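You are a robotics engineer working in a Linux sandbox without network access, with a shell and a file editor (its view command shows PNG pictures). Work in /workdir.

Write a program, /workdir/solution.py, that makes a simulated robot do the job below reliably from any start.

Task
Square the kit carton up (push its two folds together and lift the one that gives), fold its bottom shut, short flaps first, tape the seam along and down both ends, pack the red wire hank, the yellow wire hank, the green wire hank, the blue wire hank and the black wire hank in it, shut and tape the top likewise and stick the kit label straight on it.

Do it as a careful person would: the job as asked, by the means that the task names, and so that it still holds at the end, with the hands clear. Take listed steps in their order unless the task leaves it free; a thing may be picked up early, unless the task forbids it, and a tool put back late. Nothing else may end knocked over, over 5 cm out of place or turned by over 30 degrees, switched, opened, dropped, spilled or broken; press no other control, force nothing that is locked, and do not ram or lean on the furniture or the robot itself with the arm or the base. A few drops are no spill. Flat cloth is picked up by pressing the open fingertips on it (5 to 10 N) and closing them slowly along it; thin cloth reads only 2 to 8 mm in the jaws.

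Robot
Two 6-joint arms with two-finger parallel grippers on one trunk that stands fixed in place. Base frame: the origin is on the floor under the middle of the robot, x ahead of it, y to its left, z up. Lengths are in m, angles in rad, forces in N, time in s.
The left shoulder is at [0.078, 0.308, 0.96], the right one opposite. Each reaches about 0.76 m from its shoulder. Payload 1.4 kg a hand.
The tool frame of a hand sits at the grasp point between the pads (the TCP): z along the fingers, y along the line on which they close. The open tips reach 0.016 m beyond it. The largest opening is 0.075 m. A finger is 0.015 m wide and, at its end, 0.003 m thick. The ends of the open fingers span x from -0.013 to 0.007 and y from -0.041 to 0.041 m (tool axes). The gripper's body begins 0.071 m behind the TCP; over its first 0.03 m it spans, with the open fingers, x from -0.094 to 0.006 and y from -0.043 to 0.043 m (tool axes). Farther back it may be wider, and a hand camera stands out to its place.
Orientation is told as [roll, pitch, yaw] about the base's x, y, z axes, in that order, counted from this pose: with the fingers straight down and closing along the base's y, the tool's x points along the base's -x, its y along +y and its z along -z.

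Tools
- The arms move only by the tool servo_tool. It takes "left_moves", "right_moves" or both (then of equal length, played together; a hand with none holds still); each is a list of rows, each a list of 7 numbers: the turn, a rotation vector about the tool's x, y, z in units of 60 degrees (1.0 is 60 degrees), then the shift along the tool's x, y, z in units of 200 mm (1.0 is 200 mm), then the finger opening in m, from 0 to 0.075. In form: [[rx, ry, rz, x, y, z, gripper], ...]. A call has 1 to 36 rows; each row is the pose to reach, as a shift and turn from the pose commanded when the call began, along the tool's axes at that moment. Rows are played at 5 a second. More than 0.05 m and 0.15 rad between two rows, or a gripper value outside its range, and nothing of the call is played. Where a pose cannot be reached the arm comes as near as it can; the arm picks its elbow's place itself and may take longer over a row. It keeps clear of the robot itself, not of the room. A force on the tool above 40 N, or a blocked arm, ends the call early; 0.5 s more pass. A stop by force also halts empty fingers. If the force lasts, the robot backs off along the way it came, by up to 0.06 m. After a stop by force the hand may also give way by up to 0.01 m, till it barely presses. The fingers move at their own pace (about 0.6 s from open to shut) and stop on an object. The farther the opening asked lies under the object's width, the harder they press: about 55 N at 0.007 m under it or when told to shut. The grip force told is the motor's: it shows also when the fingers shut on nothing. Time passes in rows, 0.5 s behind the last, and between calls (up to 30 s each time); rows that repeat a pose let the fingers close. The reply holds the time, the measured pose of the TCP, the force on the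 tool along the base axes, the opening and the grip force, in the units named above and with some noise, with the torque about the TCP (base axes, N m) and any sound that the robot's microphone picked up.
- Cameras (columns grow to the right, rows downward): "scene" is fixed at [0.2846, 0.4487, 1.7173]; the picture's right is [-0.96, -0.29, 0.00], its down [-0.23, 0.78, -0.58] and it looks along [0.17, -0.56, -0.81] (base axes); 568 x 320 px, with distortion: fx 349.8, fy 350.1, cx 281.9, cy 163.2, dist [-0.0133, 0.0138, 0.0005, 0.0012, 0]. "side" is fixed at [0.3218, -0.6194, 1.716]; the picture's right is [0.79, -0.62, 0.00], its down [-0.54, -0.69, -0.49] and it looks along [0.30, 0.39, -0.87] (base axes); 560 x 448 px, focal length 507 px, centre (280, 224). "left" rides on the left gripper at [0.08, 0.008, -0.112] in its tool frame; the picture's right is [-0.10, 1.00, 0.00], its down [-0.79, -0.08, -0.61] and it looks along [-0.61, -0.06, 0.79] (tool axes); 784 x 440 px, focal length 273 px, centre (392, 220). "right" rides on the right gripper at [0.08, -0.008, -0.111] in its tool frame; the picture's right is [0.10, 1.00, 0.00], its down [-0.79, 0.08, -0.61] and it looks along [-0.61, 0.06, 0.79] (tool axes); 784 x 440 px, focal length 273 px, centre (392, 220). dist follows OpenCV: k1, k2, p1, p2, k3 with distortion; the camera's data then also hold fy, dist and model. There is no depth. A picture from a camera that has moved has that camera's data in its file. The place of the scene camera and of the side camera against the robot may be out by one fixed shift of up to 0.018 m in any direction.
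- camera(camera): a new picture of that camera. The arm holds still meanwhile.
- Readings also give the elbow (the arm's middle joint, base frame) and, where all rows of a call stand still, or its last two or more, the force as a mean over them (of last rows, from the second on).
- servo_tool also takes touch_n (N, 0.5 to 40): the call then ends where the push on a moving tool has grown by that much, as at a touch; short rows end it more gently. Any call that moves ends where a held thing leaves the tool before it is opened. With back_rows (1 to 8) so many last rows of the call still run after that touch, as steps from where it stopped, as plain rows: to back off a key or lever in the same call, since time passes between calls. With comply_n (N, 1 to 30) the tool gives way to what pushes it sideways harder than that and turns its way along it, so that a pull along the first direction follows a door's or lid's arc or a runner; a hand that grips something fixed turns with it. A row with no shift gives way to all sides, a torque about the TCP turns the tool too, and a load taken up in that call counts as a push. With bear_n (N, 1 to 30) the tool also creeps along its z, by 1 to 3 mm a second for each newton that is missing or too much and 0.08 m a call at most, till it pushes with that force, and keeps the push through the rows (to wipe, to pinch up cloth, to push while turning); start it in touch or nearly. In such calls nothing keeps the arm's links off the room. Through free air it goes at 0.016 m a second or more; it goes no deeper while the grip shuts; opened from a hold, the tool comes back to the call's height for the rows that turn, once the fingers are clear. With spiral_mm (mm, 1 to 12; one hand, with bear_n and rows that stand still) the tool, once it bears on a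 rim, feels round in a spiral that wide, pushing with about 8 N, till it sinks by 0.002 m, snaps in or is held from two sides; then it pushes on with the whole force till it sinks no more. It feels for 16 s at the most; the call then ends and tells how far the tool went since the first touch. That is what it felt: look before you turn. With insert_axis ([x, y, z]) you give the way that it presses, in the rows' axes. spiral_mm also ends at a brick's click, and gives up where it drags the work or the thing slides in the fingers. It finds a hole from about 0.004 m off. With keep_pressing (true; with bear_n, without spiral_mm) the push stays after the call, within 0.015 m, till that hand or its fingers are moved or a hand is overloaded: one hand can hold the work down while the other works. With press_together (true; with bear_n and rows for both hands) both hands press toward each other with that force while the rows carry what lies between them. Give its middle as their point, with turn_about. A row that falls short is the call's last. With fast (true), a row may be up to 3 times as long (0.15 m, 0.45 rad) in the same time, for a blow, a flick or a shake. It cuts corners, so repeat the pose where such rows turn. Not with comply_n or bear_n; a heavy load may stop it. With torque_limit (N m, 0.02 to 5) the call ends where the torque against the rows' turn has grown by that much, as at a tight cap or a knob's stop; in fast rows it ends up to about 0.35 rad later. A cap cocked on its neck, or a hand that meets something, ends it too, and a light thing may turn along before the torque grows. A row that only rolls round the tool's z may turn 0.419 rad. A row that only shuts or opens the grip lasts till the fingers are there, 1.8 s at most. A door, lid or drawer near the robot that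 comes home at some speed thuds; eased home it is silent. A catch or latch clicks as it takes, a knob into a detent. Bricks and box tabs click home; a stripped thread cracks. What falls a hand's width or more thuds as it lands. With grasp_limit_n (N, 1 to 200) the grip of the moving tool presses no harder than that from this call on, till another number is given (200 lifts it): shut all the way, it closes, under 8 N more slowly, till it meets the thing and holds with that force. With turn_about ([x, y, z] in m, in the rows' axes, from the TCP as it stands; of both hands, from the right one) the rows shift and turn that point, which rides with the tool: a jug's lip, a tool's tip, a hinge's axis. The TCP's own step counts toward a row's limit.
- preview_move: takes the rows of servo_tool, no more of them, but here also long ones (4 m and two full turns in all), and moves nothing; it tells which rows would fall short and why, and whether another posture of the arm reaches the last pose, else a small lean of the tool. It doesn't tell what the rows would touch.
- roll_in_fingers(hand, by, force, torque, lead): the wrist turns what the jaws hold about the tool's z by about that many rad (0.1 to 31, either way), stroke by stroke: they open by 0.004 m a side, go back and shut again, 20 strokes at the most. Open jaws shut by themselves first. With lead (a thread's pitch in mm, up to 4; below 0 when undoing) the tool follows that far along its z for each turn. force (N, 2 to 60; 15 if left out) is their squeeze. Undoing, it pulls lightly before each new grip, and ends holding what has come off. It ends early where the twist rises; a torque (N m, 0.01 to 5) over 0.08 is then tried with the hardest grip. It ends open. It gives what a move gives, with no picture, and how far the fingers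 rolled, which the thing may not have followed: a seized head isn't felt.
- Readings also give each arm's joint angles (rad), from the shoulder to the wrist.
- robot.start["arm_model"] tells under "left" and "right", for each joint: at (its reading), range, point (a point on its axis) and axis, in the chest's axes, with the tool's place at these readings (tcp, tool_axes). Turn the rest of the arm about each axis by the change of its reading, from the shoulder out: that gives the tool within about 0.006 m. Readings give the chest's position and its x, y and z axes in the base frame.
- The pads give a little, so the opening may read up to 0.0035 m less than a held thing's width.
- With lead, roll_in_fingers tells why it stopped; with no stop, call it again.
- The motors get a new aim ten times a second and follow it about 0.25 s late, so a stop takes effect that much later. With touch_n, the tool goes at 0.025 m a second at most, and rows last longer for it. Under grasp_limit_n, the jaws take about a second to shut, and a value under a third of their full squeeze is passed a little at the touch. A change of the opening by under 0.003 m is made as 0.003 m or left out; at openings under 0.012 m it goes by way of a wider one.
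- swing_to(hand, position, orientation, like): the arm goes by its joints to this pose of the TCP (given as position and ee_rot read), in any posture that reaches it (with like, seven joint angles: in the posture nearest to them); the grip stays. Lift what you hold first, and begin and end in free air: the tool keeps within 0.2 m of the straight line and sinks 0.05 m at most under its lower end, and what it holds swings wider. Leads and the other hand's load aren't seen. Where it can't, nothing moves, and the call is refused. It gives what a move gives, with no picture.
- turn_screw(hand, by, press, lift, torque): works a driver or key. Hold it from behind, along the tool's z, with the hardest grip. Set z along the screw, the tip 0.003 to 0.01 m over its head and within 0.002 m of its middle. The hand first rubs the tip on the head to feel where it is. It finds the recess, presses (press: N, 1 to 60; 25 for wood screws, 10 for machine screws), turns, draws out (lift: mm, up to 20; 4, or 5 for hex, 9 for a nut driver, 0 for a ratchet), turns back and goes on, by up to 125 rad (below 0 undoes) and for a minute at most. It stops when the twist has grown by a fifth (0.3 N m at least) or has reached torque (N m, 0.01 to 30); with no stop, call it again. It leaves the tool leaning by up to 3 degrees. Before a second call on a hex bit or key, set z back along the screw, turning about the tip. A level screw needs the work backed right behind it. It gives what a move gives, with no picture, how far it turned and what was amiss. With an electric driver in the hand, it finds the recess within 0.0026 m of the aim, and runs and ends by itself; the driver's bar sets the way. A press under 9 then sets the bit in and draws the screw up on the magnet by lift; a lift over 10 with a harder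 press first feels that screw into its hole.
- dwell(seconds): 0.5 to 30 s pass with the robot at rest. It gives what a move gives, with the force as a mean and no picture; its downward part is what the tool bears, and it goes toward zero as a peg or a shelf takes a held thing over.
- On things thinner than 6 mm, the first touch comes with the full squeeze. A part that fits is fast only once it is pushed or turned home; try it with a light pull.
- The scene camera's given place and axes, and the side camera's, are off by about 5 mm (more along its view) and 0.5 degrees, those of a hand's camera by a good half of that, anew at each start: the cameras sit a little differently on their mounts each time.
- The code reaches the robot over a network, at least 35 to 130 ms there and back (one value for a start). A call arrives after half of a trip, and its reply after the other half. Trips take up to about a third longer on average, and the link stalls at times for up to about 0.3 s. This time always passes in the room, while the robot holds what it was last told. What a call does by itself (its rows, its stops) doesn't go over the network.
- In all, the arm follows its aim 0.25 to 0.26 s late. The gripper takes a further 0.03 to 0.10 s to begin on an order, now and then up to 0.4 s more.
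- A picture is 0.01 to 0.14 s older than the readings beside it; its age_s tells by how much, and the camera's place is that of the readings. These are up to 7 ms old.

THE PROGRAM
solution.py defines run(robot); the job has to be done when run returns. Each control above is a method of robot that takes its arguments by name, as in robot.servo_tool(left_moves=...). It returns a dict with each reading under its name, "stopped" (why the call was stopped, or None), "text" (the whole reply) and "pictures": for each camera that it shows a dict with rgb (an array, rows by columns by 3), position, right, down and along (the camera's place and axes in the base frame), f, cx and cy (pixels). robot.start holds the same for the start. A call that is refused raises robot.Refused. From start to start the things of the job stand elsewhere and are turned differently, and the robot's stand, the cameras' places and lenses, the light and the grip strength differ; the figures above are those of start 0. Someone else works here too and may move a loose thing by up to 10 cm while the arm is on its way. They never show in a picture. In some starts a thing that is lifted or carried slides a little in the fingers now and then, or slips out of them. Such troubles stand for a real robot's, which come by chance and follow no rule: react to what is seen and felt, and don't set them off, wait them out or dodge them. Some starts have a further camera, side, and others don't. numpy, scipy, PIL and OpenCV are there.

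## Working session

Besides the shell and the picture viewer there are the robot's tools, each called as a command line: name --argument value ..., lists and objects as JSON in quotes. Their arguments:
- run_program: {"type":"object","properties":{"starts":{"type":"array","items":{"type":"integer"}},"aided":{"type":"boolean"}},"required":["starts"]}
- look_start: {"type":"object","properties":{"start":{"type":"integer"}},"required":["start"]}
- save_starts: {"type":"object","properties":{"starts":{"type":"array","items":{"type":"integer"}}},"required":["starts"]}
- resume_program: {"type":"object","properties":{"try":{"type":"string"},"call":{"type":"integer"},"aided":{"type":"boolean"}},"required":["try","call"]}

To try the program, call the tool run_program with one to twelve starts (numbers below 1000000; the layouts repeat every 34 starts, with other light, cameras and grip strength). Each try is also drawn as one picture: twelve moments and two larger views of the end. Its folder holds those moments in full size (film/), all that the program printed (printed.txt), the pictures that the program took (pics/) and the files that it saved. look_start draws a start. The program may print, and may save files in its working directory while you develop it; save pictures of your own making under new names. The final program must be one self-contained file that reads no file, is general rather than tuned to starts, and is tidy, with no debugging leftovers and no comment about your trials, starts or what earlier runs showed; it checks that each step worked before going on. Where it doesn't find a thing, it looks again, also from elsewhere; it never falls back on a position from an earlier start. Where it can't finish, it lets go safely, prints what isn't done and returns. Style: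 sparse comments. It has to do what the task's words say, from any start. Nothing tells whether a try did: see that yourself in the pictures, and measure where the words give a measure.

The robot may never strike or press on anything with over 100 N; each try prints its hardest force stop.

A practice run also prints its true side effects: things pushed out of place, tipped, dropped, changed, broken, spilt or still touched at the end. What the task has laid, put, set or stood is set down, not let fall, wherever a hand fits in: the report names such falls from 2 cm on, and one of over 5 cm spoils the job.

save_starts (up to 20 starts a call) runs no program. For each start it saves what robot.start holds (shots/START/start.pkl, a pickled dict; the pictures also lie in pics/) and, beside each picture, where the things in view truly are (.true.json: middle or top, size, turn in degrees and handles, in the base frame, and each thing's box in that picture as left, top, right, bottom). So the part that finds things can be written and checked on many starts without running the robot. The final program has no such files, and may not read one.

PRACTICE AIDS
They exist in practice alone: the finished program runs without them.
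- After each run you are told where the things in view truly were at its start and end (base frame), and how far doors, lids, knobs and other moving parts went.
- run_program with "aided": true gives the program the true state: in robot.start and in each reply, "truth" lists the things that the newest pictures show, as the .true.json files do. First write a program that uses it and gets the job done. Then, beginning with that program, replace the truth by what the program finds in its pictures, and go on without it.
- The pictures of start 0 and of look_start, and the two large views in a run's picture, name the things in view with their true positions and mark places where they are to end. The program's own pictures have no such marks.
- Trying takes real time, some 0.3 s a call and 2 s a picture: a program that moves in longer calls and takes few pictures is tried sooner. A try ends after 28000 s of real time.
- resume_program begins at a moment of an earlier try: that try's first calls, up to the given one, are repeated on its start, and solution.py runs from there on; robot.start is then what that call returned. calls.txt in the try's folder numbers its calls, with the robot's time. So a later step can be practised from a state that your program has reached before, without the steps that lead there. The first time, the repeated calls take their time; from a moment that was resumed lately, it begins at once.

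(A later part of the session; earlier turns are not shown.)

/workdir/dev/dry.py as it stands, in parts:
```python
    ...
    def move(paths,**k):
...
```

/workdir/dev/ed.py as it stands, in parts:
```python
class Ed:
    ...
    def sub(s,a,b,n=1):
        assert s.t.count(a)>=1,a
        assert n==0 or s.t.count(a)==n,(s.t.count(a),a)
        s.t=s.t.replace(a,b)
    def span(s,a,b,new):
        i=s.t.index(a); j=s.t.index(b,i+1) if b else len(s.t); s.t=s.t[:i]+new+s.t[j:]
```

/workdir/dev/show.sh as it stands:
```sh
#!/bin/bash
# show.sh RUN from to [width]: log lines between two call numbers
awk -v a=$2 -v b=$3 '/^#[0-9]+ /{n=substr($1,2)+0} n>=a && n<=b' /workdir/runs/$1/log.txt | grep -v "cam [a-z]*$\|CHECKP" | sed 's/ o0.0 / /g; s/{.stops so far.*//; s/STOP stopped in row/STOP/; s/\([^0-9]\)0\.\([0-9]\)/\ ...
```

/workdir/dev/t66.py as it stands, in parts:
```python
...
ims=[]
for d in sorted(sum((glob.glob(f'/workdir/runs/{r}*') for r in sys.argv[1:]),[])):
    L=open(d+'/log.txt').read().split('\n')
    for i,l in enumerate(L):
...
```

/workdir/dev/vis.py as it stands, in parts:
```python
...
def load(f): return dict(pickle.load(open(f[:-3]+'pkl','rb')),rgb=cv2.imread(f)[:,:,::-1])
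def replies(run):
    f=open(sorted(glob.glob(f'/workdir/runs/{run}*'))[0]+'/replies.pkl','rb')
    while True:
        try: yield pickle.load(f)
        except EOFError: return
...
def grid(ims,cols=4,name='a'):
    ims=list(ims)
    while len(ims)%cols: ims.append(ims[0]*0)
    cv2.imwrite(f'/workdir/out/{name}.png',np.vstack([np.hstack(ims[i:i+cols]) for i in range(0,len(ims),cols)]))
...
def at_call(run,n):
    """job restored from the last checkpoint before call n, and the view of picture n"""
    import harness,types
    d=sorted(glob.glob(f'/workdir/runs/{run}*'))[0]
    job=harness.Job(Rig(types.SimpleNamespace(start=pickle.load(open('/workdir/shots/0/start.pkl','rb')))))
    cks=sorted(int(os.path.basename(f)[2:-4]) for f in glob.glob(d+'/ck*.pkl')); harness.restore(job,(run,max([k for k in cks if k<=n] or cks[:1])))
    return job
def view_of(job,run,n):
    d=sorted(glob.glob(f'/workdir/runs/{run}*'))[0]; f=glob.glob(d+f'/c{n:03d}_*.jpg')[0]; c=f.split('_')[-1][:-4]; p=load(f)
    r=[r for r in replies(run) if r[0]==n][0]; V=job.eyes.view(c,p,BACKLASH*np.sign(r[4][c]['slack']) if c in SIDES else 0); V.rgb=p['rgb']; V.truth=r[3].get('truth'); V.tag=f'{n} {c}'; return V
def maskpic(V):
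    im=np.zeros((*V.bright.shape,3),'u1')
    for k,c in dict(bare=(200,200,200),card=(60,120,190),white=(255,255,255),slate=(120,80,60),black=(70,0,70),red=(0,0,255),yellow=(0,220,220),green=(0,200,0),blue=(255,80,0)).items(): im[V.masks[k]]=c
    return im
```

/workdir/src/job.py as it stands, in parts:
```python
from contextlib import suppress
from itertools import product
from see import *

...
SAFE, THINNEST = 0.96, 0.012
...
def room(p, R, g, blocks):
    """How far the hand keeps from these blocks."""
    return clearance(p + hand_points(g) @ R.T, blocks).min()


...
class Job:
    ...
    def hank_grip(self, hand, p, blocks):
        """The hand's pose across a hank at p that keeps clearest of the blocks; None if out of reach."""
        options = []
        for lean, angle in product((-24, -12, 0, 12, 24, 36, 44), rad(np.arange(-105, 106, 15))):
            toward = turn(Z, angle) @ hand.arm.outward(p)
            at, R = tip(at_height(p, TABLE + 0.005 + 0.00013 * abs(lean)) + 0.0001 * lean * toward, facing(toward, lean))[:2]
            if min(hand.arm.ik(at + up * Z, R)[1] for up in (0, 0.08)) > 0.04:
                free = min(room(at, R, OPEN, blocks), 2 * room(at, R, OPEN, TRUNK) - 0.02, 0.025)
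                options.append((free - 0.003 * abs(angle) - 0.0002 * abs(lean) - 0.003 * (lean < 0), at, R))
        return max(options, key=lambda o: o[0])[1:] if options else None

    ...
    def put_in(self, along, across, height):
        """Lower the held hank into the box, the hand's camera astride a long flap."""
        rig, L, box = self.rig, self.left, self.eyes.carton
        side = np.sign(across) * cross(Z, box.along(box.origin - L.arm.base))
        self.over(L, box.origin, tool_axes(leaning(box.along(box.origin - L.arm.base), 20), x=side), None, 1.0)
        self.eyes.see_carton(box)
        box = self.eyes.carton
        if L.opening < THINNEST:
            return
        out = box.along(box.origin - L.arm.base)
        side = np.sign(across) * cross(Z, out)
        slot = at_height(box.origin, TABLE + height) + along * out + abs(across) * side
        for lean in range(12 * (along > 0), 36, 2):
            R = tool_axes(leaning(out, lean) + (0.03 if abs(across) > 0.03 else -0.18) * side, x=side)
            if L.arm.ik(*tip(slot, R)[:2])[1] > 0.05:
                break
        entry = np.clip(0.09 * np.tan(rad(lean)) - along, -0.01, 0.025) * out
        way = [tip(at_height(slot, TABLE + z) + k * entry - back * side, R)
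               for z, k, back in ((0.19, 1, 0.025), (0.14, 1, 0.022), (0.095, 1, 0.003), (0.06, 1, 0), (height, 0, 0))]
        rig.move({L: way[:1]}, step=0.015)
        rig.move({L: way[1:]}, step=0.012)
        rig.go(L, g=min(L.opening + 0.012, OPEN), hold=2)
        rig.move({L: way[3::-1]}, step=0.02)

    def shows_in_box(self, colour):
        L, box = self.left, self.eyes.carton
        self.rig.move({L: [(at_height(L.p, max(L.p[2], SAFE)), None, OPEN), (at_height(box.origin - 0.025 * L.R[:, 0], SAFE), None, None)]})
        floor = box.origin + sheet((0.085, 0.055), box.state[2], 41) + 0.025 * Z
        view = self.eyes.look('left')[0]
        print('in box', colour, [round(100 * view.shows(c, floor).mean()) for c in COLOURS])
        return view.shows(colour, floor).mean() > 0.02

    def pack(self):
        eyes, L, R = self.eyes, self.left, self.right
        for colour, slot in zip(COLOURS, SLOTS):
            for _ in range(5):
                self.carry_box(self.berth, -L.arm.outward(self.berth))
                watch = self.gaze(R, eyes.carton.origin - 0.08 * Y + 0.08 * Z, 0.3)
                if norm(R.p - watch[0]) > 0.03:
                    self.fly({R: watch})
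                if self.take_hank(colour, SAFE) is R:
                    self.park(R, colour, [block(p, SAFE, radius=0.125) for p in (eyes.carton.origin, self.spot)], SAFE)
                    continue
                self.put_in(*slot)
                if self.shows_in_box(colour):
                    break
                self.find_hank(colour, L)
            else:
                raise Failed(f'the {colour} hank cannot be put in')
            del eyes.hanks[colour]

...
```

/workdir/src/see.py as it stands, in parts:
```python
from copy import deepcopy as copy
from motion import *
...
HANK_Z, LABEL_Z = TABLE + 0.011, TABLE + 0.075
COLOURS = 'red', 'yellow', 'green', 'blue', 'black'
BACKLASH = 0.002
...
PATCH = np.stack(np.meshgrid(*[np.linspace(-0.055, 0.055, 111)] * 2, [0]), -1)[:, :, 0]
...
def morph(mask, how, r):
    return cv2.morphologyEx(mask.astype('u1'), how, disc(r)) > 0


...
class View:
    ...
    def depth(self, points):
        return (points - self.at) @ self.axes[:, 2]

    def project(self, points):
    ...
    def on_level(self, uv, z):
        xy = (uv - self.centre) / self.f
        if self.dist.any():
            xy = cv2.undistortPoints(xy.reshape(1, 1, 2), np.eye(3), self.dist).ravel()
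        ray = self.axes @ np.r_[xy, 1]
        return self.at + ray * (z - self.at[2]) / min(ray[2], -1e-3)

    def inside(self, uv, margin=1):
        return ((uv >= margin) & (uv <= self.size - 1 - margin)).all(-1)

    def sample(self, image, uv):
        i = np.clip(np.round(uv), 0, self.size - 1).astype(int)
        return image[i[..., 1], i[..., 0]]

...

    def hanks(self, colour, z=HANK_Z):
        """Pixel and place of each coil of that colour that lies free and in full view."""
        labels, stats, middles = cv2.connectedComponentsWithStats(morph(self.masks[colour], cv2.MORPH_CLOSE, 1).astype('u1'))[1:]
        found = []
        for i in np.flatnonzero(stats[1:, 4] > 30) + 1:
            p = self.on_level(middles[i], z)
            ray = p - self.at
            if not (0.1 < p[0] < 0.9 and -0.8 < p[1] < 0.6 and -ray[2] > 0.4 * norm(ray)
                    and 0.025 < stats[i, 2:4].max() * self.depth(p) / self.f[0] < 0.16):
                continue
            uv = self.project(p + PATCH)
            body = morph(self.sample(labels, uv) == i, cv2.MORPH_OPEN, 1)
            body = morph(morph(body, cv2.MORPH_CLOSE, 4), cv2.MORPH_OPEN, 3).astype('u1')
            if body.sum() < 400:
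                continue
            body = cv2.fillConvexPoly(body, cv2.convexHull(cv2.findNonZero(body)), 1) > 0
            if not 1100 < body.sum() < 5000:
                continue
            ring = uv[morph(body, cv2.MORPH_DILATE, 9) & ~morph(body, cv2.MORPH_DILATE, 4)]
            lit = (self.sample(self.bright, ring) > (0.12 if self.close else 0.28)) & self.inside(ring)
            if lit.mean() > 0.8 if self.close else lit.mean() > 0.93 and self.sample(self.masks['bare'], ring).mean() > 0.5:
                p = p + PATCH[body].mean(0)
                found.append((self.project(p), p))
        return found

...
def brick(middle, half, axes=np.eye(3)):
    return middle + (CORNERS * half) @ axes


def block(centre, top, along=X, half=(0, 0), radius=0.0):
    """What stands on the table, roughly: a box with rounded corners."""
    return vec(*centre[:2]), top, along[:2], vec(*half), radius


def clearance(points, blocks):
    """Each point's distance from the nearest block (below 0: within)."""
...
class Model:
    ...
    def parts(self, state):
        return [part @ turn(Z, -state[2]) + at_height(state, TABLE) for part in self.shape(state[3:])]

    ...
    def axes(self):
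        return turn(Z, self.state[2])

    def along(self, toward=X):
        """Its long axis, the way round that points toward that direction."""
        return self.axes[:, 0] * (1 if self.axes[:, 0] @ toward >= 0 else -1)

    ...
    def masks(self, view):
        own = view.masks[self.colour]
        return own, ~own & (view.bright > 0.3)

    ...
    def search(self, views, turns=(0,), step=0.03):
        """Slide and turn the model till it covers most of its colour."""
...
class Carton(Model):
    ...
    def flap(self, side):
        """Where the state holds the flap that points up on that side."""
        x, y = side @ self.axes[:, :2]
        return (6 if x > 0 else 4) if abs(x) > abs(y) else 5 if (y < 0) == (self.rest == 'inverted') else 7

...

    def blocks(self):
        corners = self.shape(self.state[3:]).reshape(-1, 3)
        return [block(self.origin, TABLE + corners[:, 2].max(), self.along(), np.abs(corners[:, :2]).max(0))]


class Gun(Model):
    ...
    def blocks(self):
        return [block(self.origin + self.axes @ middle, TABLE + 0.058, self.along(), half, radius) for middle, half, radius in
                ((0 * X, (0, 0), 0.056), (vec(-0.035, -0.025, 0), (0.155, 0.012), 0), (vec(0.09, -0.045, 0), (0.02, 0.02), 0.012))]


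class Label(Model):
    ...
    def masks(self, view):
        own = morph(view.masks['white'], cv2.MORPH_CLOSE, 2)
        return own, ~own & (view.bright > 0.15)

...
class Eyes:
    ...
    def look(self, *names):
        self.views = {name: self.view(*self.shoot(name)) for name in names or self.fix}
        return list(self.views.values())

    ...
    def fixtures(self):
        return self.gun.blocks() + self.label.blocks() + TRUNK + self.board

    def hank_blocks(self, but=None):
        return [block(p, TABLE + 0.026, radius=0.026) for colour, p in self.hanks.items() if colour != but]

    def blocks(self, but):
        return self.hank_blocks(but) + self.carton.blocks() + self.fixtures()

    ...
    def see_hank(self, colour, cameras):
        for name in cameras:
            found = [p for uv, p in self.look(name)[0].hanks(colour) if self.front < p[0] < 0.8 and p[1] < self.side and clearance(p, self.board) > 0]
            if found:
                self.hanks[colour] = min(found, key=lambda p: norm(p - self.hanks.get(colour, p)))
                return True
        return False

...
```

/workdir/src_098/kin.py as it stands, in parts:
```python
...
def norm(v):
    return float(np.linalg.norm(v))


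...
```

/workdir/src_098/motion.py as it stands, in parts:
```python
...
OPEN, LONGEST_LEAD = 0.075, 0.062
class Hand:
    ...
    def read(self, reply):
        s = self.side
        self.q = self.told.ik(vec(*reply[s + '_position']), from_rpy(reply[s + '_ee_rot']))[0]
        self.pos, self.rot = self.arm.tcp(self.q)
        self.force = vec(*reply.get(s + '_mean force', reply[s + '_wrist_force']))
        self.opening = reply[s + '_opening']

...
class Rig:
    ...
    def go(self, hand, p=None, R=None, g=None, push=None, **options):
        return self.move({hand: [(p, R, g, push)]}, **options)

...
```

View /workdir/out/a.png

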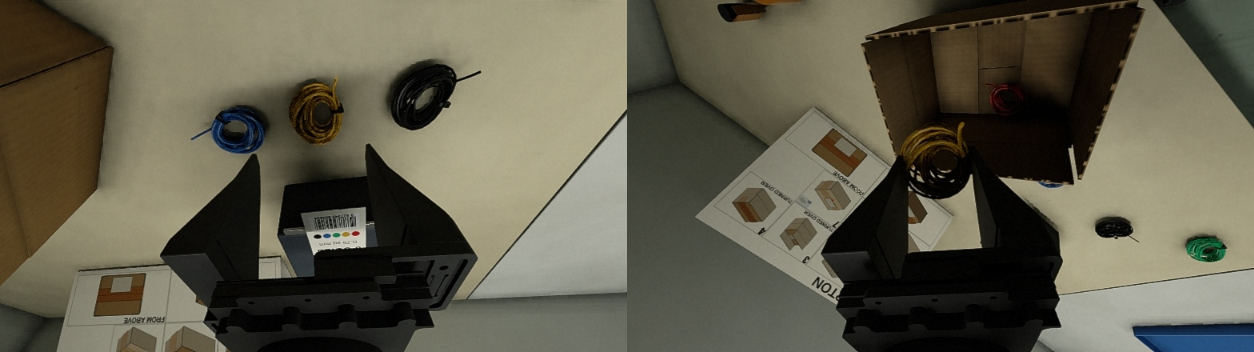

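```bash
cd /workdir/dev; python - <<'E'
from ed import Ed
with Ed('job.py') as e:
    e.sub("free = min(room(at, R, OPEN, blocks), 2 * room","free = min(room(at, R, OPEN, blocks), room(at, R, 0.035, blocks), 2 * room")
with Ed('see.py') as e:
    e.sub("        return self.hank_blocks(but) + self.carton.blocks() + self.fixtures()","""        sticky = block(self.label.origin, LABEL_Z + 0.004, self.label.along(), (0.045, 0.028), 0.008)
        return self.hank_blocks(but) + self.carton.blocks() + self.fixtures() + [sticky]""")
E
sed -n '/    def see_hank/,/^$/p' ../src/see.py; ./show.sh 099_start81 312 341 150; echo; ./show.sh 099_start83 349 382 150
```

```text
    def see_hank(self, colour, cameras):
        for name in cameras:
            found = [p for uv, p in self.look(name)[0].hanks(colour) if self.front < p[0] < 0.8 and p[1] < self.side and clearance(p, self.board) > 0]
            if found:
                self.hanks[colour] = min(found, key=lambda p: norm(p - self.hanks.get(colour, p)))
                return True
        return False

#312 put_in:884  L[.415 -.085 .946] F[4 -5 1] o.057 e[0 2 0][0 0 0]
#313 shows_in_box:888  L[.384 -.115 .959] F[0 -0 -2] o.075 e[-2 0 -1][0 0 0]
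in box red [8, 0, 0, 0, 1]
#315 fly:111  L[.362 .065 .961] F[6 -6 2] o.075 e[0 0 1][0 0 0]
#316 take_hank:235  L[.359 .066 .827] F[-1 -1 4] o.075 e[-3 0 -3][0 1 0]
#317 take_hank:236  L[.361 .066 .829] F[-2 -2 -5] o.075 e[-1 1 -2][0 0 0]
hank moved [ .002 -.005  0   ]
end [(array([.348, .017]), .76, array([-.512, -.859]), array([.012, 0   ]), -.008)] .013
#319 fly:111  L[.365 .062 .958] F[-9 2 -4] o.075 e[-2 0 -2][0 0 0]
#320 take_hank:235  L[.363 .062 .827] F[0 -2 3] o.075 e[-4 0 -3][0 1 0]
#321 take_hank:236  L[.367 .06 .83 ] F[-1 -1 -4] o.075 e[1 -2 0][0 -1 -1]
#327 fly:111  L[.316 .265 1.031] F[1 -1 -4] e[0 -2 1][0 0 0] R[.334 -.175 1.003] F[1 -2 4] e[1 0 1][0 0 -1]
#332 fly:111  L[.429 .163 1 ] F[-6 4 -4] e[2 0 -3][0 0 1] R[.418 -.27 1 ] F[-9 1 -4] e[1 -2 -2][0 0 -2]
#337 fly:111  L[.244 .138 1.03 ] F[6 0 3] e[-2 1 0][0 0 1] R[.262 -.335 1.03 ] F[3 2 3] e[-4 -3 0][-1 0 -2]
Traceback (most recent call last):
  File "/workdir/dev/harness.py", line 76, in play
    try: (name(job,*args) if callable(name) else getattr(job,name)(*args))
                                                 ~~~~~~~~~~~~~~~~~^^^^^^^
  File "/workdir/src/job.py", line 902, in pack
    if self.take_hank(colour, SAFE) is R:
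       ~~~~~~~~~~~~~~^^^^^^^^^^^^^^
  File "/workdir/src/job.py", line 237, in take_hank
    if not self.find_hank(colour, hand) or norm(eyes.hanks[colour] - seen) > .02:
           ~~~~~~~~~~~~~~^^^^^^^^^^^^^^
  File "/workdir/src/job.py", line 207, in find_hank
    raise Failed(f'the {colour} hank is not to be seen')
kin.Failed: the yellow hank is not to be seen


#349 take_hank:235  L[.393 .087 .827] F[0 -1 3] o.0748 e[-2 3 -3][0 0 0]
#350 take_hank:236  L[.396 .085 .831] F[1 -2 -6] o.0748 e[0 1 1][0 0 0]
hank moved [-0 -0  0]
#352 take_hank:246  L[.391 .086 .789] F[-0 0 4] o.0748 e[-4 2 -1][0 0 0]
#353 take_hank:247  L[.391 .086 .788] F[-7 4 3] o.0748 e[-4 2 -2][0 0 0]
#354 take_hank:247  L[.396 .083 .791] F[-7 3 4] o.0748 e[1 -1 1][0 0 0]
#355 take_hank:248  L[.391 .086 .76 ] F[-0 -1 5] o.0748 e[-4 2 0][0 0 0]
#356 take_hank:249  L[.394 .084 .762] F[0 -0 5] o.0405 e[-1 0 2][-1 -1 0]
#357 take_hank:251  L[.395 .083 .804] F[0 -0 0] e[0 -1 3][0 0 0] STOP 3 (left hand): the held thing left the tool; the commanded pose is now the measu
#358 take_hank:254  L[.394 .085 .768] F[0 -2 3] e[-1 0 -2][0 0 0]
#359 take_hank:255  L[.394 .084 .769] F[-0 -0 -0] o.075 e[-1 0 -1][0 0 0]
#360 take_hank:256  L[.4 .083 .835] F[-1 -1 -5] o.075 e[5 -1 5][-1 -1 0]
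#366 fly:111  L[.315 .269 1.03 ] F[-0 -2 -4] e[-1 1 0][0 0 0] R[.332 -.174 1.002] F[-1 -1 3] e[0 2 0][0 0 0]
#367 fly:111 swing_to L[.314 .268 1.029] F[-4 1 -2] e[-2 0 -1][0 0 0]
#368 fly:111 swing_to R[.333 -.175 1.001] F[1 0 -1] e[0 1 -1][0 0 0]
#373 fly:111  L[.429 .163 .999] F[-8 4 -4] e[1 -1 -3][0 0 -1] R[.419 -.269 1 ] F[-8 0 -4] e[2 -2 -2][0 0 0]
#378 fly:111  L[.247 .138 1.03 ] F[6 -2 3] e[-1 0 0][0 0 -1] R[.266 -.33 1.03 ] F[4 2 4] e[0 0 0][0 0 0]
Traceback (most recent call last):
  File "/workdir/dev/harness.py", line 76, in play
    try: (name(job,*args) if callable(name) else getattr(job,name)(*args))
                                                 ~~~~~~~~~~~~~~~~~^^^^^^^
  File "/workdir/src/job.py", line 902, in pack
    if self.take_hank(colour, SAFE) is R:
       ~~~~~~~~~~~~~~^^^^^^^^^^^^^^
  File "/workdir/src/job.py", line 257, in take_hank
    self.find_hank(colour, hand)
    ~~~~~~~~~~~~~~^^^^^^^^^^^^^^
  File "/workdir/src/job.py", line 207, in find_hank
    raise Failed(f'the {colour} hank is not to be seen')
kin.Failed: the black hank is not to be seen
```

```bash
cd /workdir/dev; python - <<'E'
from vis import *
ims=[]
for run,ns in (('099_start81',(318,322,328)),('099_start83',(361,369,374))):
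    J=at_call(run,ns[0]); print(run,J.eyes.front,J.eyes.side,J.eyes.board[0][0],J.eyes.board[0][2],J.eyes.label.state)
    for n in ns:
        V=view_of(J,run,n); c='yellow' if '81' in run else 'black'
        f=V.hanks(c); print(n,V.name,[(p,float(clearance(p,J.eyes.board))) for uv,p in f])
        ims.append(cv2.resize(V.rgb[:,:,::-1],(520,292)))
grid(ims,3)
E
```

```text
099_start81 0.29700000000000015 0.3030000000000008 [ 0.931 -0.18 ] [ 0.998 -0.07 ] [0.644 0.015 0.472]
318 left [(array([0.37 , 0.054, 0.751]), 0.4260835061438992)]
322 left []
328 left []
099_start83 0.19700000000000012 0.3530000000000011 [ 0.807 -0.17 ] [1. 0.] [ 0.512  0.073 -0.004]
361 left []
369 left []
374 left []
```

View /workdir/out/a.png

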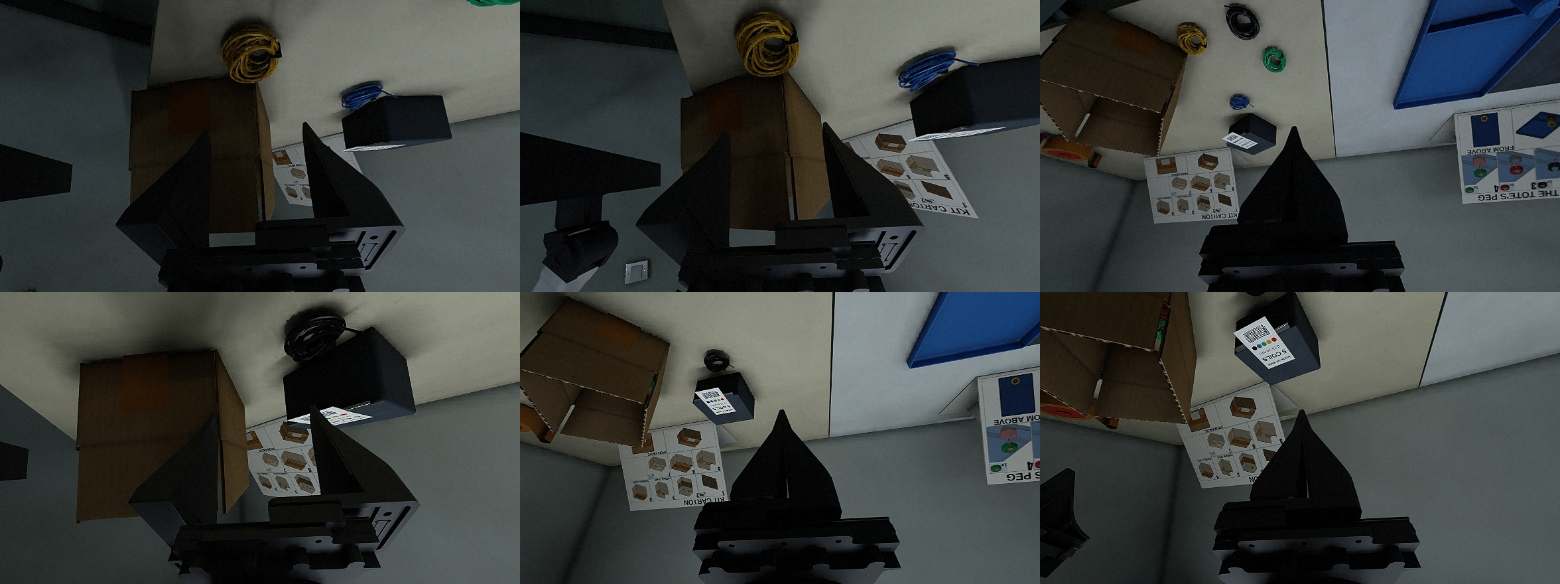

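```bash
cd /workdir/dev; sed -n '/^class Model/,/    def outline/p' ../src/see.py; grep -n "^def brick" -A8 ../src/see.py; grep -n "^PATCH\|^GRID\|HANK_Z.*=" ../src/see.py; python - <<'E'
from vis import *
ims=[]
for run,ns in (('099_start81',(322,328)),('099_start83',(361,369))):
    J=at_call(run,ns[0])
    for n in ns:
        V=view_of(J,run,n); ims.append(maskpic(V)[:260,150:650])
print([t for t in V.truth if 'feeder' in t['name'] or 'label' in t['name']])
grid(ims,2)
E
```

```text
class Model:
    """Convex parts of one colour. state: x, y, heading, then what else of its shape is fitted."""
    colour, spread, least, most = 'card', (), 25, 0.25

    def __init__(self, *state):
        self.state = vec(*state)

    def parts(self, state):
        return [part @ turn(Z, -state[2]) + at_height(state, TABLE) for part in self.shape(state[3:])]

    @property
    def origin(self):
        return at_height(self.state, TABLE)

    @property
    def axes(self):
        return turn(Z, self.state[2])

    def along(self, toward=X):
        """Its long axis, the way round that points toward that direction."""
        return self.axes[:, 0] * (1 if self.axes[:, 0] @ toward >= 0 else -1)

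    def gap(self, other):
        """About how far its parts lie from the other's."""
        return norm(self.origin - other.origin) + 0.12 * abs(wrap(self.state[2] - other.state[2], np.pi))

    def masks(self, view):
        own = view.masks[self.colour]
        return own, ~own & (view.bright > 0.3)

    def outline(self, view, reach):
174:def brick(middle, half, axes=np.eye(3)):
175-    return middle + (CORNERS * half) @ axes
176-
177-
178-def block(centre, top, along=X, half=(0, 0), radius=0.0):
179-    """What stands on the table, roughly: a box with rounded corners."""
180-    return vec(*centre[:2]), top, along[:2], vec(*half), radius
181-
182-
5:HANK_Z, LABEL_Z = TABLE + 0.011, TABLE + 0.075
11:GRID = np.stack(np.meshgrid(np.arange(0.1, 0.9, CELL), np.arange(-0.8, 0.45, CELL), [0], indexing='ij'), -1)[:, :, 0]
12:PATCH = np.stack(np.meshgrid(*[np.linspace(-0.055, 0.055, 111)] * 2, [0]), -1)[:, :, 0]
[{'name': 'kit label', 'centre': [0.511, 0.073, 0.815], 'size': [0.056, 0.09, 0.0], 'yaw': -90.0, 'tilt': 0, 'foot_top_z': [0.814, 0.816]}, {'name': 'label feeder', 'centre': [0.549, 0.073, 0.777], 'size': [0.12, 0.118, 0.075], 'yaw': -90.0, 'tilt': 0, 'foot_top_z': [0.74, 0.815]}]
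```

View /workdir/out/a.png

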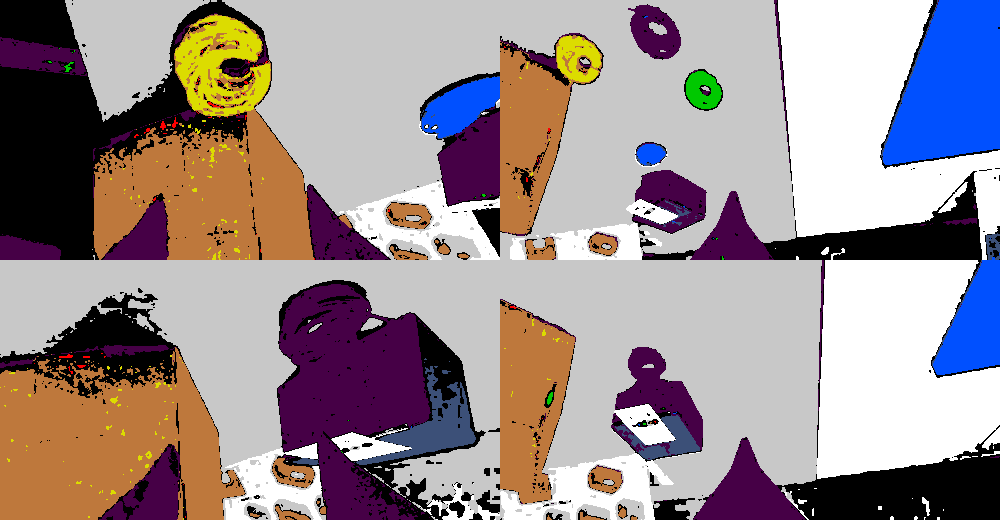

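```bash
cd /workdir/dev; python - <<'E'
from ed import Ed
with Ed('see.py') as e:
    e.span("    def hanks(self, colour, z=HANK_Z):","        found = []",'''    def silhouette(self, parts):
        mask = np.zeros(self.bright.shape, 'u1')
        for part in parts:
            if self.depth(part).min() > 0.01:
                cv2.fillConvexPoly(mask, cv2.convexHull(self.project(part).round().astype('i4')), 1)
        return mask > 0

    def hanks(self, colour, beside=()):
        """Pixel and place of each coil of that colour in full view that lies free, or beside these convex parts."""
        known = self.silhouette(beside)
        own = morph(self.masks[colour] & ~(known & (colour == 'black')), cv2.MORPH_CLOSE, 1)
        labels, stats, middles = cv2.connectedComponentsWithStats(own.astype('u1'))[1:]
''')
    e.sub("p = self.on_level(middles[i], z)","p = self.on_level(middles[i], HANK_Z)")
    e.span("            lit = (self.sample(self.bright, ring)","                found.append(",'''            hidden = self.sample(known, ring)
            lit = (hidden | (self.sample(self.bright, ring) > (0.12 if self.close else 0.28))) & self.inside(ring)
            bare = self.sample(self.masks['bare'], ring) | hidden
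            if hidden.mean() < 0.5 and (lit.mean() > 0.8 if self.close else lit.mean() > 0.93 and bare.mean() > 0.5):
                p = p + (np.r_[cv2.minEnclosingCircle(PATCH[body][:, :2].astype('f4'))[0], 0] if hidden.any() else PATCH[body].mean(0))
''')
    e.span("    def see_hank(self, colour, cameras):","            if found:",'''    def see_hank(self, colour, cameras):
        for name in cameras:
            view = self.look(name)[0]
            found = view.hanks(colour) or view.hanks(colour, self.carton.parts(self.carton.state) + [self.label.feeder()])
            found = [p for uv, p in found if self.front < p[0] < 0.8 and p[1] < self.side and clearance(p, self.board) > 0]
''')
    e.sub('''    def blocks(self):
        return [block(self.origin + 0.038''','''    def feeder(self):
        return brick(self.origin + 0.038 * self.axes[:, 0] + 0.037 * Z, (0.064, 0.05, 0.04), self.axes.T)

    def blocks(self):
        return [block(self.origin + 0.038''')
E
grep -n "\.hanks(" ../src/*.py | cut -c1-150
cat > t80.py <<'E'
from vis import *
ims=[]
for run,ns in (('099_start81',(322,323,324,328)),('099_start83',(361,362,363,364,369))):
    J=at_call(run,ns[0]); E=J.eyes
    for n in ns:
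        V=view_of(J,run,n); c='yellow' if '81' in run else 'black'; parts=E.carton.parts(E.carton.state)+[E.label.feeder()]
        print(n,V.name,[p for uv,p in V.hanks(c)],[p for uv,p in V.hanks(c,parts)])
        if n in (322,328,361,369):
            im=cv2.convertScaleAbs(V.rgb[:,:,::-1],alpha=1.6); cv2.drawContours(im,cv2.findContours(V.silhouette(parts).astype('u1'),1,1)[0],-1,(0,255,0),1); ims.append(im[:260,150:650])
grid(ims,2)
E
python t80.py
```

```text
../src/see.py:459:            found = [(view, colour, uv, p) for view in views for uv, p in view.hanks(colour)]
../src/see.py:600:            found = view.hanks(colour) or view.hanks(colour, self.carton.parts(self.carton.state) + [self.label.feeder()])
322 left [] [array([0.368, 0.054, 0.751])]
323 left [] [array([0.365, 0.053, 0.751])]
324 right [] []
328 left [] []
361 left [] [array([0.446, 0.096, 0.751])]
362 left [] [array([0.447, 0.096, 0.751])]
363 right [] []
364 scene [] []
369 left [] [array([0.45 , 0.096, 0.751])]
```

View /workdir/out/a.png

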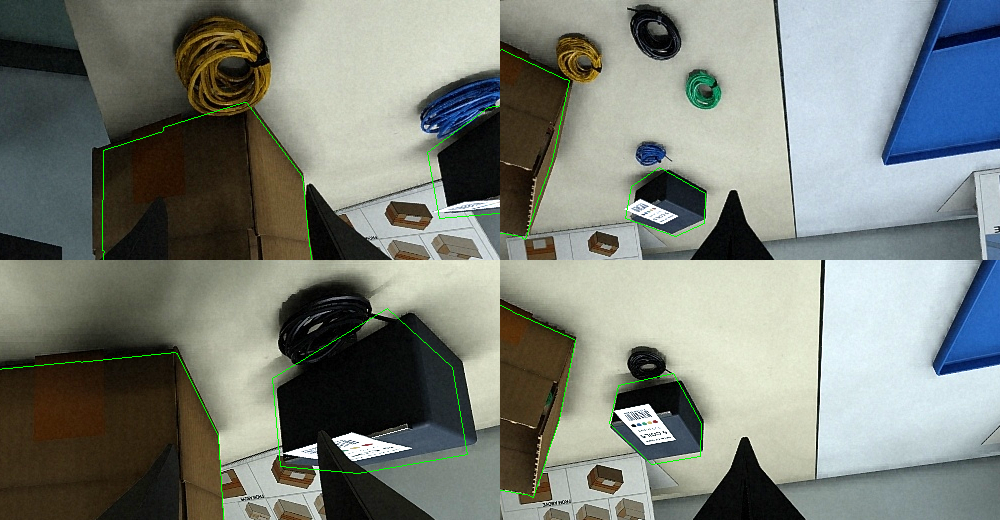

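```bash
cd /workdir/dev; python - <<'E'
from ed import Ed
with Ed('see.py') as e:
    e.span("            hidden = self.sample(known, ring)","                found.append(",'''            hidden, (shade, share) = self.sample(known, ring), (0.12, 0.8) if self.close or beside else (0.28, 0.93)
            lit = (hidden | (self.sample(self.bright, ring) > shade)) & self.inside(ring)
            bare = hidden | self.sample(self.masks['bare'], ring) | self.close
            middle, radius = cv2.minEnclosingCircle(PATCH[body][:, :2].astype('f4'))
            if lit.mean() > share and bare.mean() > 0.5 and hidden.mean() < 0.5 and (not beside or body.sum() > 1.6e6 * radius ** 2):
                p = p + (vec(*middle, 0) if beside else PATCH[body].mean(0))
''')
    e.span("        for name in cameras:\n            view = self.look(name)[0]","            if found:",'''        for beside, view in product(([], self.carton.parts(self.carton.state) + [self.label.feeder()]), self.look(*cameras)):
            found = [p for uv, p in view.hanks(colour, beside) if self.front < p[0] < 0.8 and p[1] < self.side and clearance(p, self.board) > 0]
''')
    e.sub("from copy import","from itertools import product\nfrom copy import")
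E
head -5 ../src/see.py; sed -n '/    def look/,/^$/p' ../src/see.py; python t80.py; ./show.sh 099_start80 232 436 150 | grep -v "fly:\|take_hank:23[56]\|take_hank:24[678]\|put_in:88[0-4]\|shows_in\|^Carton" | head -90
```

```text
from itertools import product
from copy import deepcopy as copy
from motion import *

LONG, WIDE, HIGH, FLAP, BOARD = 0.2, 0.14, 0.091, 0.071, 0.0036
    def look(self, *names):
        self.views = {name: self.view(*self.shoot(name)) for name in names or self.fix}
        return list(self.views.values())

322 left [] [array([0.368, 0.054, 0.751])]
323 left [] [array([0.365, 0.053, 0.751])]
324 right [] []
328 left [] [array([0.369, 0.058, 0.751])]
361 left [] [array([0.446, 0.096, 0.751])]
362 left [] [array([0.447, 0.096, 0.751])]
363 right [] []
364 scene [] []
369 left [] [array([0.45 , 0.096, 0.751])]
hank moved [ .001 -.001 -0   ]
end [(array([.391, .11 ]), .76, array([ .616, -.788]), array([.012, 0   ]), -.008)] .049
#240 take_hank:249  L[.36 .147 .763] F[-1 -1 5] o.0462 e[-1 1 1][0 0 0]
#241 take_hank:251  L[.366 .144 .805] F[0 -0 -5] o.0462 e[5 -2 4][0 -1 0]
in box red [8, 0, 0, 0, 0]
hank moved [-.003 -.002  0   ]
end [(array([ .255, -.018]), .76, array([ .275, -.962]), array([.012, 0   ]), -.008)] .021
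#364 take_hank:249  L[.242 .021 .764] F[0 1 5] o.054 e[0 -1 1][0 0 0]
#365 take_hank:251  L[.247 .018 .803] F[0 2 -4] o.054 e[4 -4 1][0 0 0]
in box yellow [8, 8, 0, 0, 3]
hank moved [.002 .001 0   ]
end [(array([.211, .322]), .76, array([-1   ,  .014]), array([.012, 0   ]), -.008)] .025
#383 take_hank:249  L[.252 .32 .763] F[1 -0 5] o.0451 e[-1 0 0][0 0 0]
#384 take_hank:251  L[.256 .322 .802] F[0 -1 -4] o.0451 e[4 1 -1][0 0 0]
in box green [8, 10, 8, 0, 0]
hank moved [ .003 -.001  0   ]
end [(array([.386, .043]), .76, array([-.799, -.602]), array([.012, 0   ]), -.008)] .015
hank moved [-0 -0  0]
#406 take_hank:249  L[.414 .077 .761] F[-1 0 5] o.064 e[-3 0 0][0 0 0]
#407 take_hank:251  L[.42 .075 .802] F[-1 -1 -5] o.064 e[3 -2 2][0 -1 0]
in box blue [9, 9, 9, 7, 6]
hank moved [ .003 -.003  .001]
end [(array([.282, .127]), .76, array([ .571, -.821]), array([.012, 0   ]), -.008)] .049
#424 take_hank:249  L[.256 .163 .761] F[0 -1 6] o.0491 e[-1 -1 0][0 0 0]
#425 take_hank:251  L[.261 .161 .801] F[0 -1 -5] o.0491 e[4 -3 0][-1 -1 0]
in box black [3, 8, 3, 7, 11]
== fold_short
```

```bash
cd /workdir/dev; ./show.sh 099_start80 250 290 170 | grep -v "^Carton" | head -30; ./show.sh 099_start80 250 362 170 | grep -o "[a-z_]*:[0-9]*" | sort | uniq -c
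```

```text
#250 put_in:884  L[.423 -.082 .942] F[9 -9 2] o.0583 e[0 -1 -4][0 1 0]
#251 shows_in_box:888  L[.393 -.115 .966] F[-4 5 -0] o.0751 e[-1 -4 6][-1 0 0]
in box red [8, 0, 0, 0, 0]
#253 fly:111  L[.243 .023 .957] F[6 -7 3] o.0751 e[-1 0 -3][1 0 0]
#254 take_hank:235  L[.239 .024 .833] F[-0 0 3] o.0751 e[-4 1 0][1 0 0]
#255 take_hank:236  L[.244 .023 .834] F[-7 4 2] o.0751 e[1 0 1][0 0 0]
#261 fly:111  L[.315 .264 1.031] F[5 -3 5] e[-1 -3 1][0 0 0] R[.337 -.178 1.004] F[0 -2 5] e[3 0 2][0 0 -1]
#265 fly:111  L[.244 .022 .961] F[-5 7 -4] o.0748 e[-1 -1 1][0 0 0]
#266 take_hank:235  L[.241 .025 .832] F[-0 -2 4] o.0748 e[-5 1 -1][1 1 1]
#267 take_hank:236  L[.245 .022 .832] F[-6 3 0] o.0748 e[-1 -1 -1][0 0 0]
#273 fly:111  L[.318 .268 1.029] F[5 -1 5] e[2 1 -1][0 0 0] R[.336 -.177 1 ] F[1 -2 3] e[2 1 -2][0 0 -1]
#277 fly:111  L[.245 .024 .961] F[-6 7 -4] o.0745 e[0 0 1][0 0 0]
#278 take_hank:235  L[.242 .024 .835] F[2 0 4] o.0745 e[-3 0 2][1 0 0]
#279 take_hank:236  L[.246 .022 .832] F[-0 0 4] o.0745 e[0 -2 -1][0 0 0]
#285 fly:111  L[.315 .267 1.03 ] F[5 -3 5] e[-1 0 0][0 0 0] R[.335 -.177 .999] F[0 -1 2] e[2 1 -3][0 0 0]
#289 fly:111  L[.246 .025 .962] F[-6 7 -3] o.0748 e[0 2 2][0 0 0]
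#290 take_hank:235  L[.243 .026 .832] F[0 0 4] o.0748 e[-2 2 -1][1 1 0]
     19 fly:111
      1 put_in:884
      1 shows_in_box:888
     10 take_hank:235
      7 take_hank:236
      1 take_hank:246
```

```bash
cd /workdir/dev; cat > t81.py <<'E'
from vis import *
run='099_start80'; J=at_call(run,256); E=J.eyes; ims=[]
for n in (256,268):
    V=view_of(J,run,n); parts=E.carton.parts(E.carton.state)+[E.label.feeder()]
    print(n,V.name,[p for uv,p in V.hanks('yellow')],[p for uv,p in V.hanks('yellow',parts)],E.front)
    ims+=[V.rgb[:260,150:650,::-1],maskpic(V)[:260,150:650]]
grid(ims[:2],2)
E
python t81.py
```

```text
256 left [] [] 0.19700000000000012
268 left [array([ 0.537, -0.068,  0.751])] [] 0.19700000000000012
```

View /workdir/out/a.png

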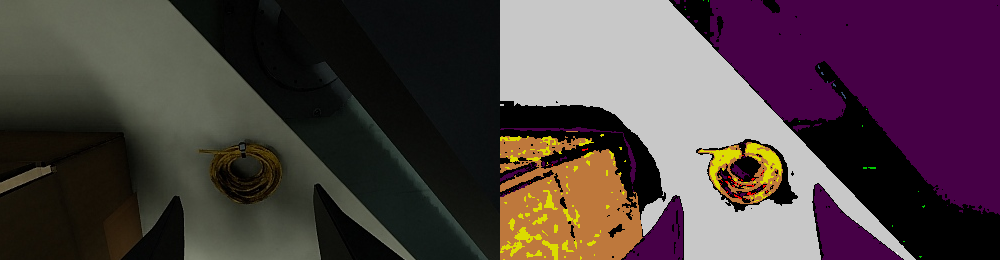

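```bash
cd /workdir/dev; python - <<'E'
from ed import Ed
with Ed('see.py') as e:
    e.sub("        own = morph(self.masks[colour] & ~(known & (colour == 'black')), cv2.MORPH_CLOSE, 1)\n",
"""        # in the hand's shadow, yellow wire and card look alike
        own = self.masks[colour] | self.masks['card'] & (colour == 'yellow' and self.close)
        own = morph(own & ~(known & (colour in ('yellow', 'black'))), cv2.MORPH_CLOSE, 1)
""")
    e.sub("            if not 1100 < body.sum() < 5000:","            if not 1100 < body.sum() < 5000 or self.sample(self.masks[colour], uv[body]).mean() < 0.12:")
    e.sub("from itertools import product\nfrom copy import deepcopy as copy\n","from copy import deepcopy as copy\nfrom itertools import product\n")
with Ed('job.py') as e:
    e.sub('''"""Lower the held hank into the box, the hand's camera astride a long flap."""''','''"""Lower the held hank into the box, the hand's camera astride a long flap. False if it was lost on the way."""''')
    e.sub("        if L.opening < THINNEST:\n            return\n","        if L.opening < THINNEST:\n            return False\n")
    e.sub("        rig.go(L, g=min(L.opening + 0.012, OPEN), hold=2)\n        rig.move({L: way[3::-1]}, step=0.02)\n","        held = L.opening > THINNEST\n        rig.go(L, g=min(L.opening + 0.012, OPEN), hold=2)\n        rig.move({L: way[3::-1]}, step=0.02)\n        return held\n")
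    e.sub("""                self.put_in(*slot)
                if self.shows_in_box(colour):
""","""                held = self.put_in(*slot)
                if self.shows_in_box(colour) and (held or not eyes.see_hank(colour, eyes.fix)):
""")
E
cat > t82.py <<'E'
from vis import *
import re
errs=[];miss=[];false=[]
for d in sorted(sum((glob.glob(f'/workdir/runs/{r}*') for r in sys.argv[1:]),[])):
    L=open(d+'/log.txt').read().split('\n'); run=d.split('/')[-1]; R={r[0]:r for r in replies(run)}
    for i,l in enumerate(L):
        if ' cam ' in l and re.search(r'take_hank:\d+',L[i-1]) and re.search(r'0\.8[234]\d*\] F',L[i-1]):
            n=int(l.split()[0][1:]); c=l.split()[2]; J=at_call(run,n); E=J.eyes; p=load(d+f'/c{n:03d}_{c}.jpg'); r=R[n]
            V=E.view(c,p,BACKLASH*np.sign(r[4][c]['slack'])); T=[vec(*t['centre']) for t in r[3]['truth'] if 'hank' in t['name']]
            if not T: continue
            t=min(T,key=lambda t:norm(t-r[4][c]['pos'])); parts=E.carton.parts(E.carton.state)+[E.label.feeder()]; best=None
            for col in COLOURS:
                for k,b in enumerate(([],parts)):
                    f=[q for uv,q in V.hanks(col,b) if E.front<q[0]<.8 and q[1]<E.side and clearance(q,E.board)>0]
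                    for q in f:
                        if norm(q-t)<.02: best=(k,q-t)
                        elif min(norm(q-u) for u in T)>.035: false.append((run[1:3]+run[-2:],n,col,k,q[:2]))
                    if f: break
            (errs.append(np.r_[best[0],best[1][:2]*1000]) if best else miss.append((run,n)))
e=np.array(errs); print(len(e),'fallback',e[:,0].sum(),'rms',np.sqrt((e[:,1:]**2).mean(0)),'max',np.abs(e[:,1:]).max(0)); print('miss',miss); print('false',len(false),*false[:20],sep='\n')
E
python t82.py 099 > ../out/x1 & python t82.py 098 > ../out/x2; wait; cat ../out/x1 ../out/x2
```

```text
87 fallback 2.0 rms [4.858 5.091] max [16.715 11.642]
miss []
false
10
('9968', 58, 'black', 0, array([ 0.634, -0.023]))
('9968', 58, 'black', 0, array([ 0.555, -0.199]))
('9968', 58, 'black', 0, array([ 0.681, -0.2  ]))
('9969', 307, 'black', 0, array([ 0.466, -0.151]))
('9981', 298, 'black', 0, array([0.633, 0.041]))
('9982', 22, 'black', 0, array([ 0.459, -0.194]))
('9982', 46, 'black', 0, array([ 0.374, -0.159]))
('9982', 61, 'black', 0, array([ 0.288, -0.371]))
('9985', 339, 'black', 0, array([0.745, 0.069]))
('9987', 349, 'green', 0, array([ 0.412, -0.161]))
73 fallback 1.0 rms [6.547 5.237] max [13.214 15.477]
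miss []
false
4
('9868', 85, 'black', 0, array([ 0.552, -0.193]))
('9868', 85, 'black', 0, array([ 0.671, -0.192]))
('9875', 523, 'black', 0, array([ 0.607, -0.085]))
('9876', 39, 'black', 0, array([ 0.585, -0.326]))
```

```bash
cd /workdir/dev; ./show.sh 099_start68 797 860 150 | grep -v "fly:" | head -50; python - <<'E'
from vis import *
fs=sorted(glob.glob('/workdir/runs/099_start68/c8[0-4]*_*.jpg')); print([os.path.basename(f)[1:6] for f in fs])
E
```

```text
#797 ends_taped:775  R[.44 -.013 .932] F[8 7 2] e[-1 2 1][0 0 0]
tail .06258044
== stick_label
Label  [ .626 -.058] [18] 59 [.08 .02]
Carton upright [ .451 -.1  ] [ 52  93  87 101  88  91] 152 [0   .06]
grip 115.609
right (1, 0) 55.0
#809 take_label:951  R[.567 -.073 .895] F[2 1 3] o.026 e[0 1 -8][0 1 -1]
#810 take_label:952  R[.568 -.072 .897] F[8 4 -2] o.026 e[0 2 -5][0 0 0]
#811 take_label:952  R[.567 -.072 .904] F[8 4 -2] o.026 e[-1 1 1][0 0 0]
Label  [ .629 -.058] [18] 65 [.07 .02]
label moved [ .003 -.001  .002]
#816 take_label:961  R[.57 -.07 .856] F[1 1 5] o.026 e[-1 4 3][0 0 1]
#817 take_label:962  R[.572 -.071 .855] F[2 2 6] o.0259 e[2 4 2][1 -1 0]  | C[.402, -.053, .788] yaw53.0 tilt90
#818 take_label:962  R[.572 -.071 .855] F[-1 2 5] o.0258 e[2 3 2][1 -1 0]
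#819 take_label:963  R[.598 -.063 .852] F[-13 -3 7] o.0259 e[11 6 24][1 -4 0]  | C[.423, -.046, .789] yaw53.0 tilt91
#820 take_label:964  R[.596 -.066 .836] F[-8 -2 3] e[10 3 8][1 -3 0]  | C[.421, -.046, .787] yaw54.0 tilt90
#821 take_label:965  R[.586 -.069 .936] F[-1 0 -5] e[0 -1 -2][0 0 0]  | C[.418, -.047, .787] yaw54.0 tilt90
#822 lay_label:972  R[.456 -.139 .956] F[7 1 0] e[-2 0 -1][0 0 0]
Carton upright [ .472 -.092] [ 54  93  86 101  88  85] 161 [.01 .09]
#827 lay_label:974  R[.477 -.132 .914] F[1 -2 4] e[-3 -1 -3][0 0 0]
#828 lay_label:975  R[.479 -.132 .914] F[-9 -2 -0] e[-1 -1 -2][0 0 0]
#829 lay_label:976  R[.469 -.145 .862] F[-7 1 1] e[0 1 -1][0 0 0]
#830 lay_label:977  R[.479 -.133 .861] F[-14 -4 -1] o.016 e[1 0 -1][0 0 0]
#831 lay_label:979  R[.468 -.149 .941] F[-1 2 -5] o.016 e[1 0 -1][0 0 0]
Carton upright [ .471 -.092] [ 54  94  87 101  88  87] 179 [.01 .01]
Label  [ .595 -.087] [58] 12 [.59 .16]
Label  [ .627 -.059] [22] 40 [.2  .05]
Carton upright [ .471 -.093] [ 54  93  88 101  88  86] 167 [0   .02]
grip 130.158
right (1, 0) 55.0
#852 take_label:951  R[.568 -.077 .897] F[-0 1 4] o.026 e[-1 3 -6][0 1 0]
#853 take_label:952  R[.569 -.078 .898] F[10 4 -0] o.026 e[0 1 -5][0 0 0]
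#854 take_label:952  R[.57 -.08 .903] F[10 4 -2] o.026 e[0 -1 1][0 0 0]
Label  [ .631 -.059] [20] 47 [.18 .04]
label moved [ .004  0    -.041]
#859 take_label:961  R[.576 -.079 .856] F[0 -1 6] o.026 e[2 -1 3][0 0 0]  | C[.42, -.047, .788] yaw54.0 tilt90
#860 take_label:962  R[.576 -.079 .855] F[1 -1 6] o.026 e[3 -1 3][0 0 0]
['800_r', '801_s', '802_s', '803_l', '804_r', '805_s', '806_s', '812_l', '813_r', '814_s', '815_s', '823_l', '824_r', '825_s', '826_s', '833_l', '834_r', '835_s', '836_s', '837_l', '838_r', '839_s', '840_s', '842_l', '843_r', '844_s', '845_s', '846_l', '847_r', '848_s', '849_s']
```

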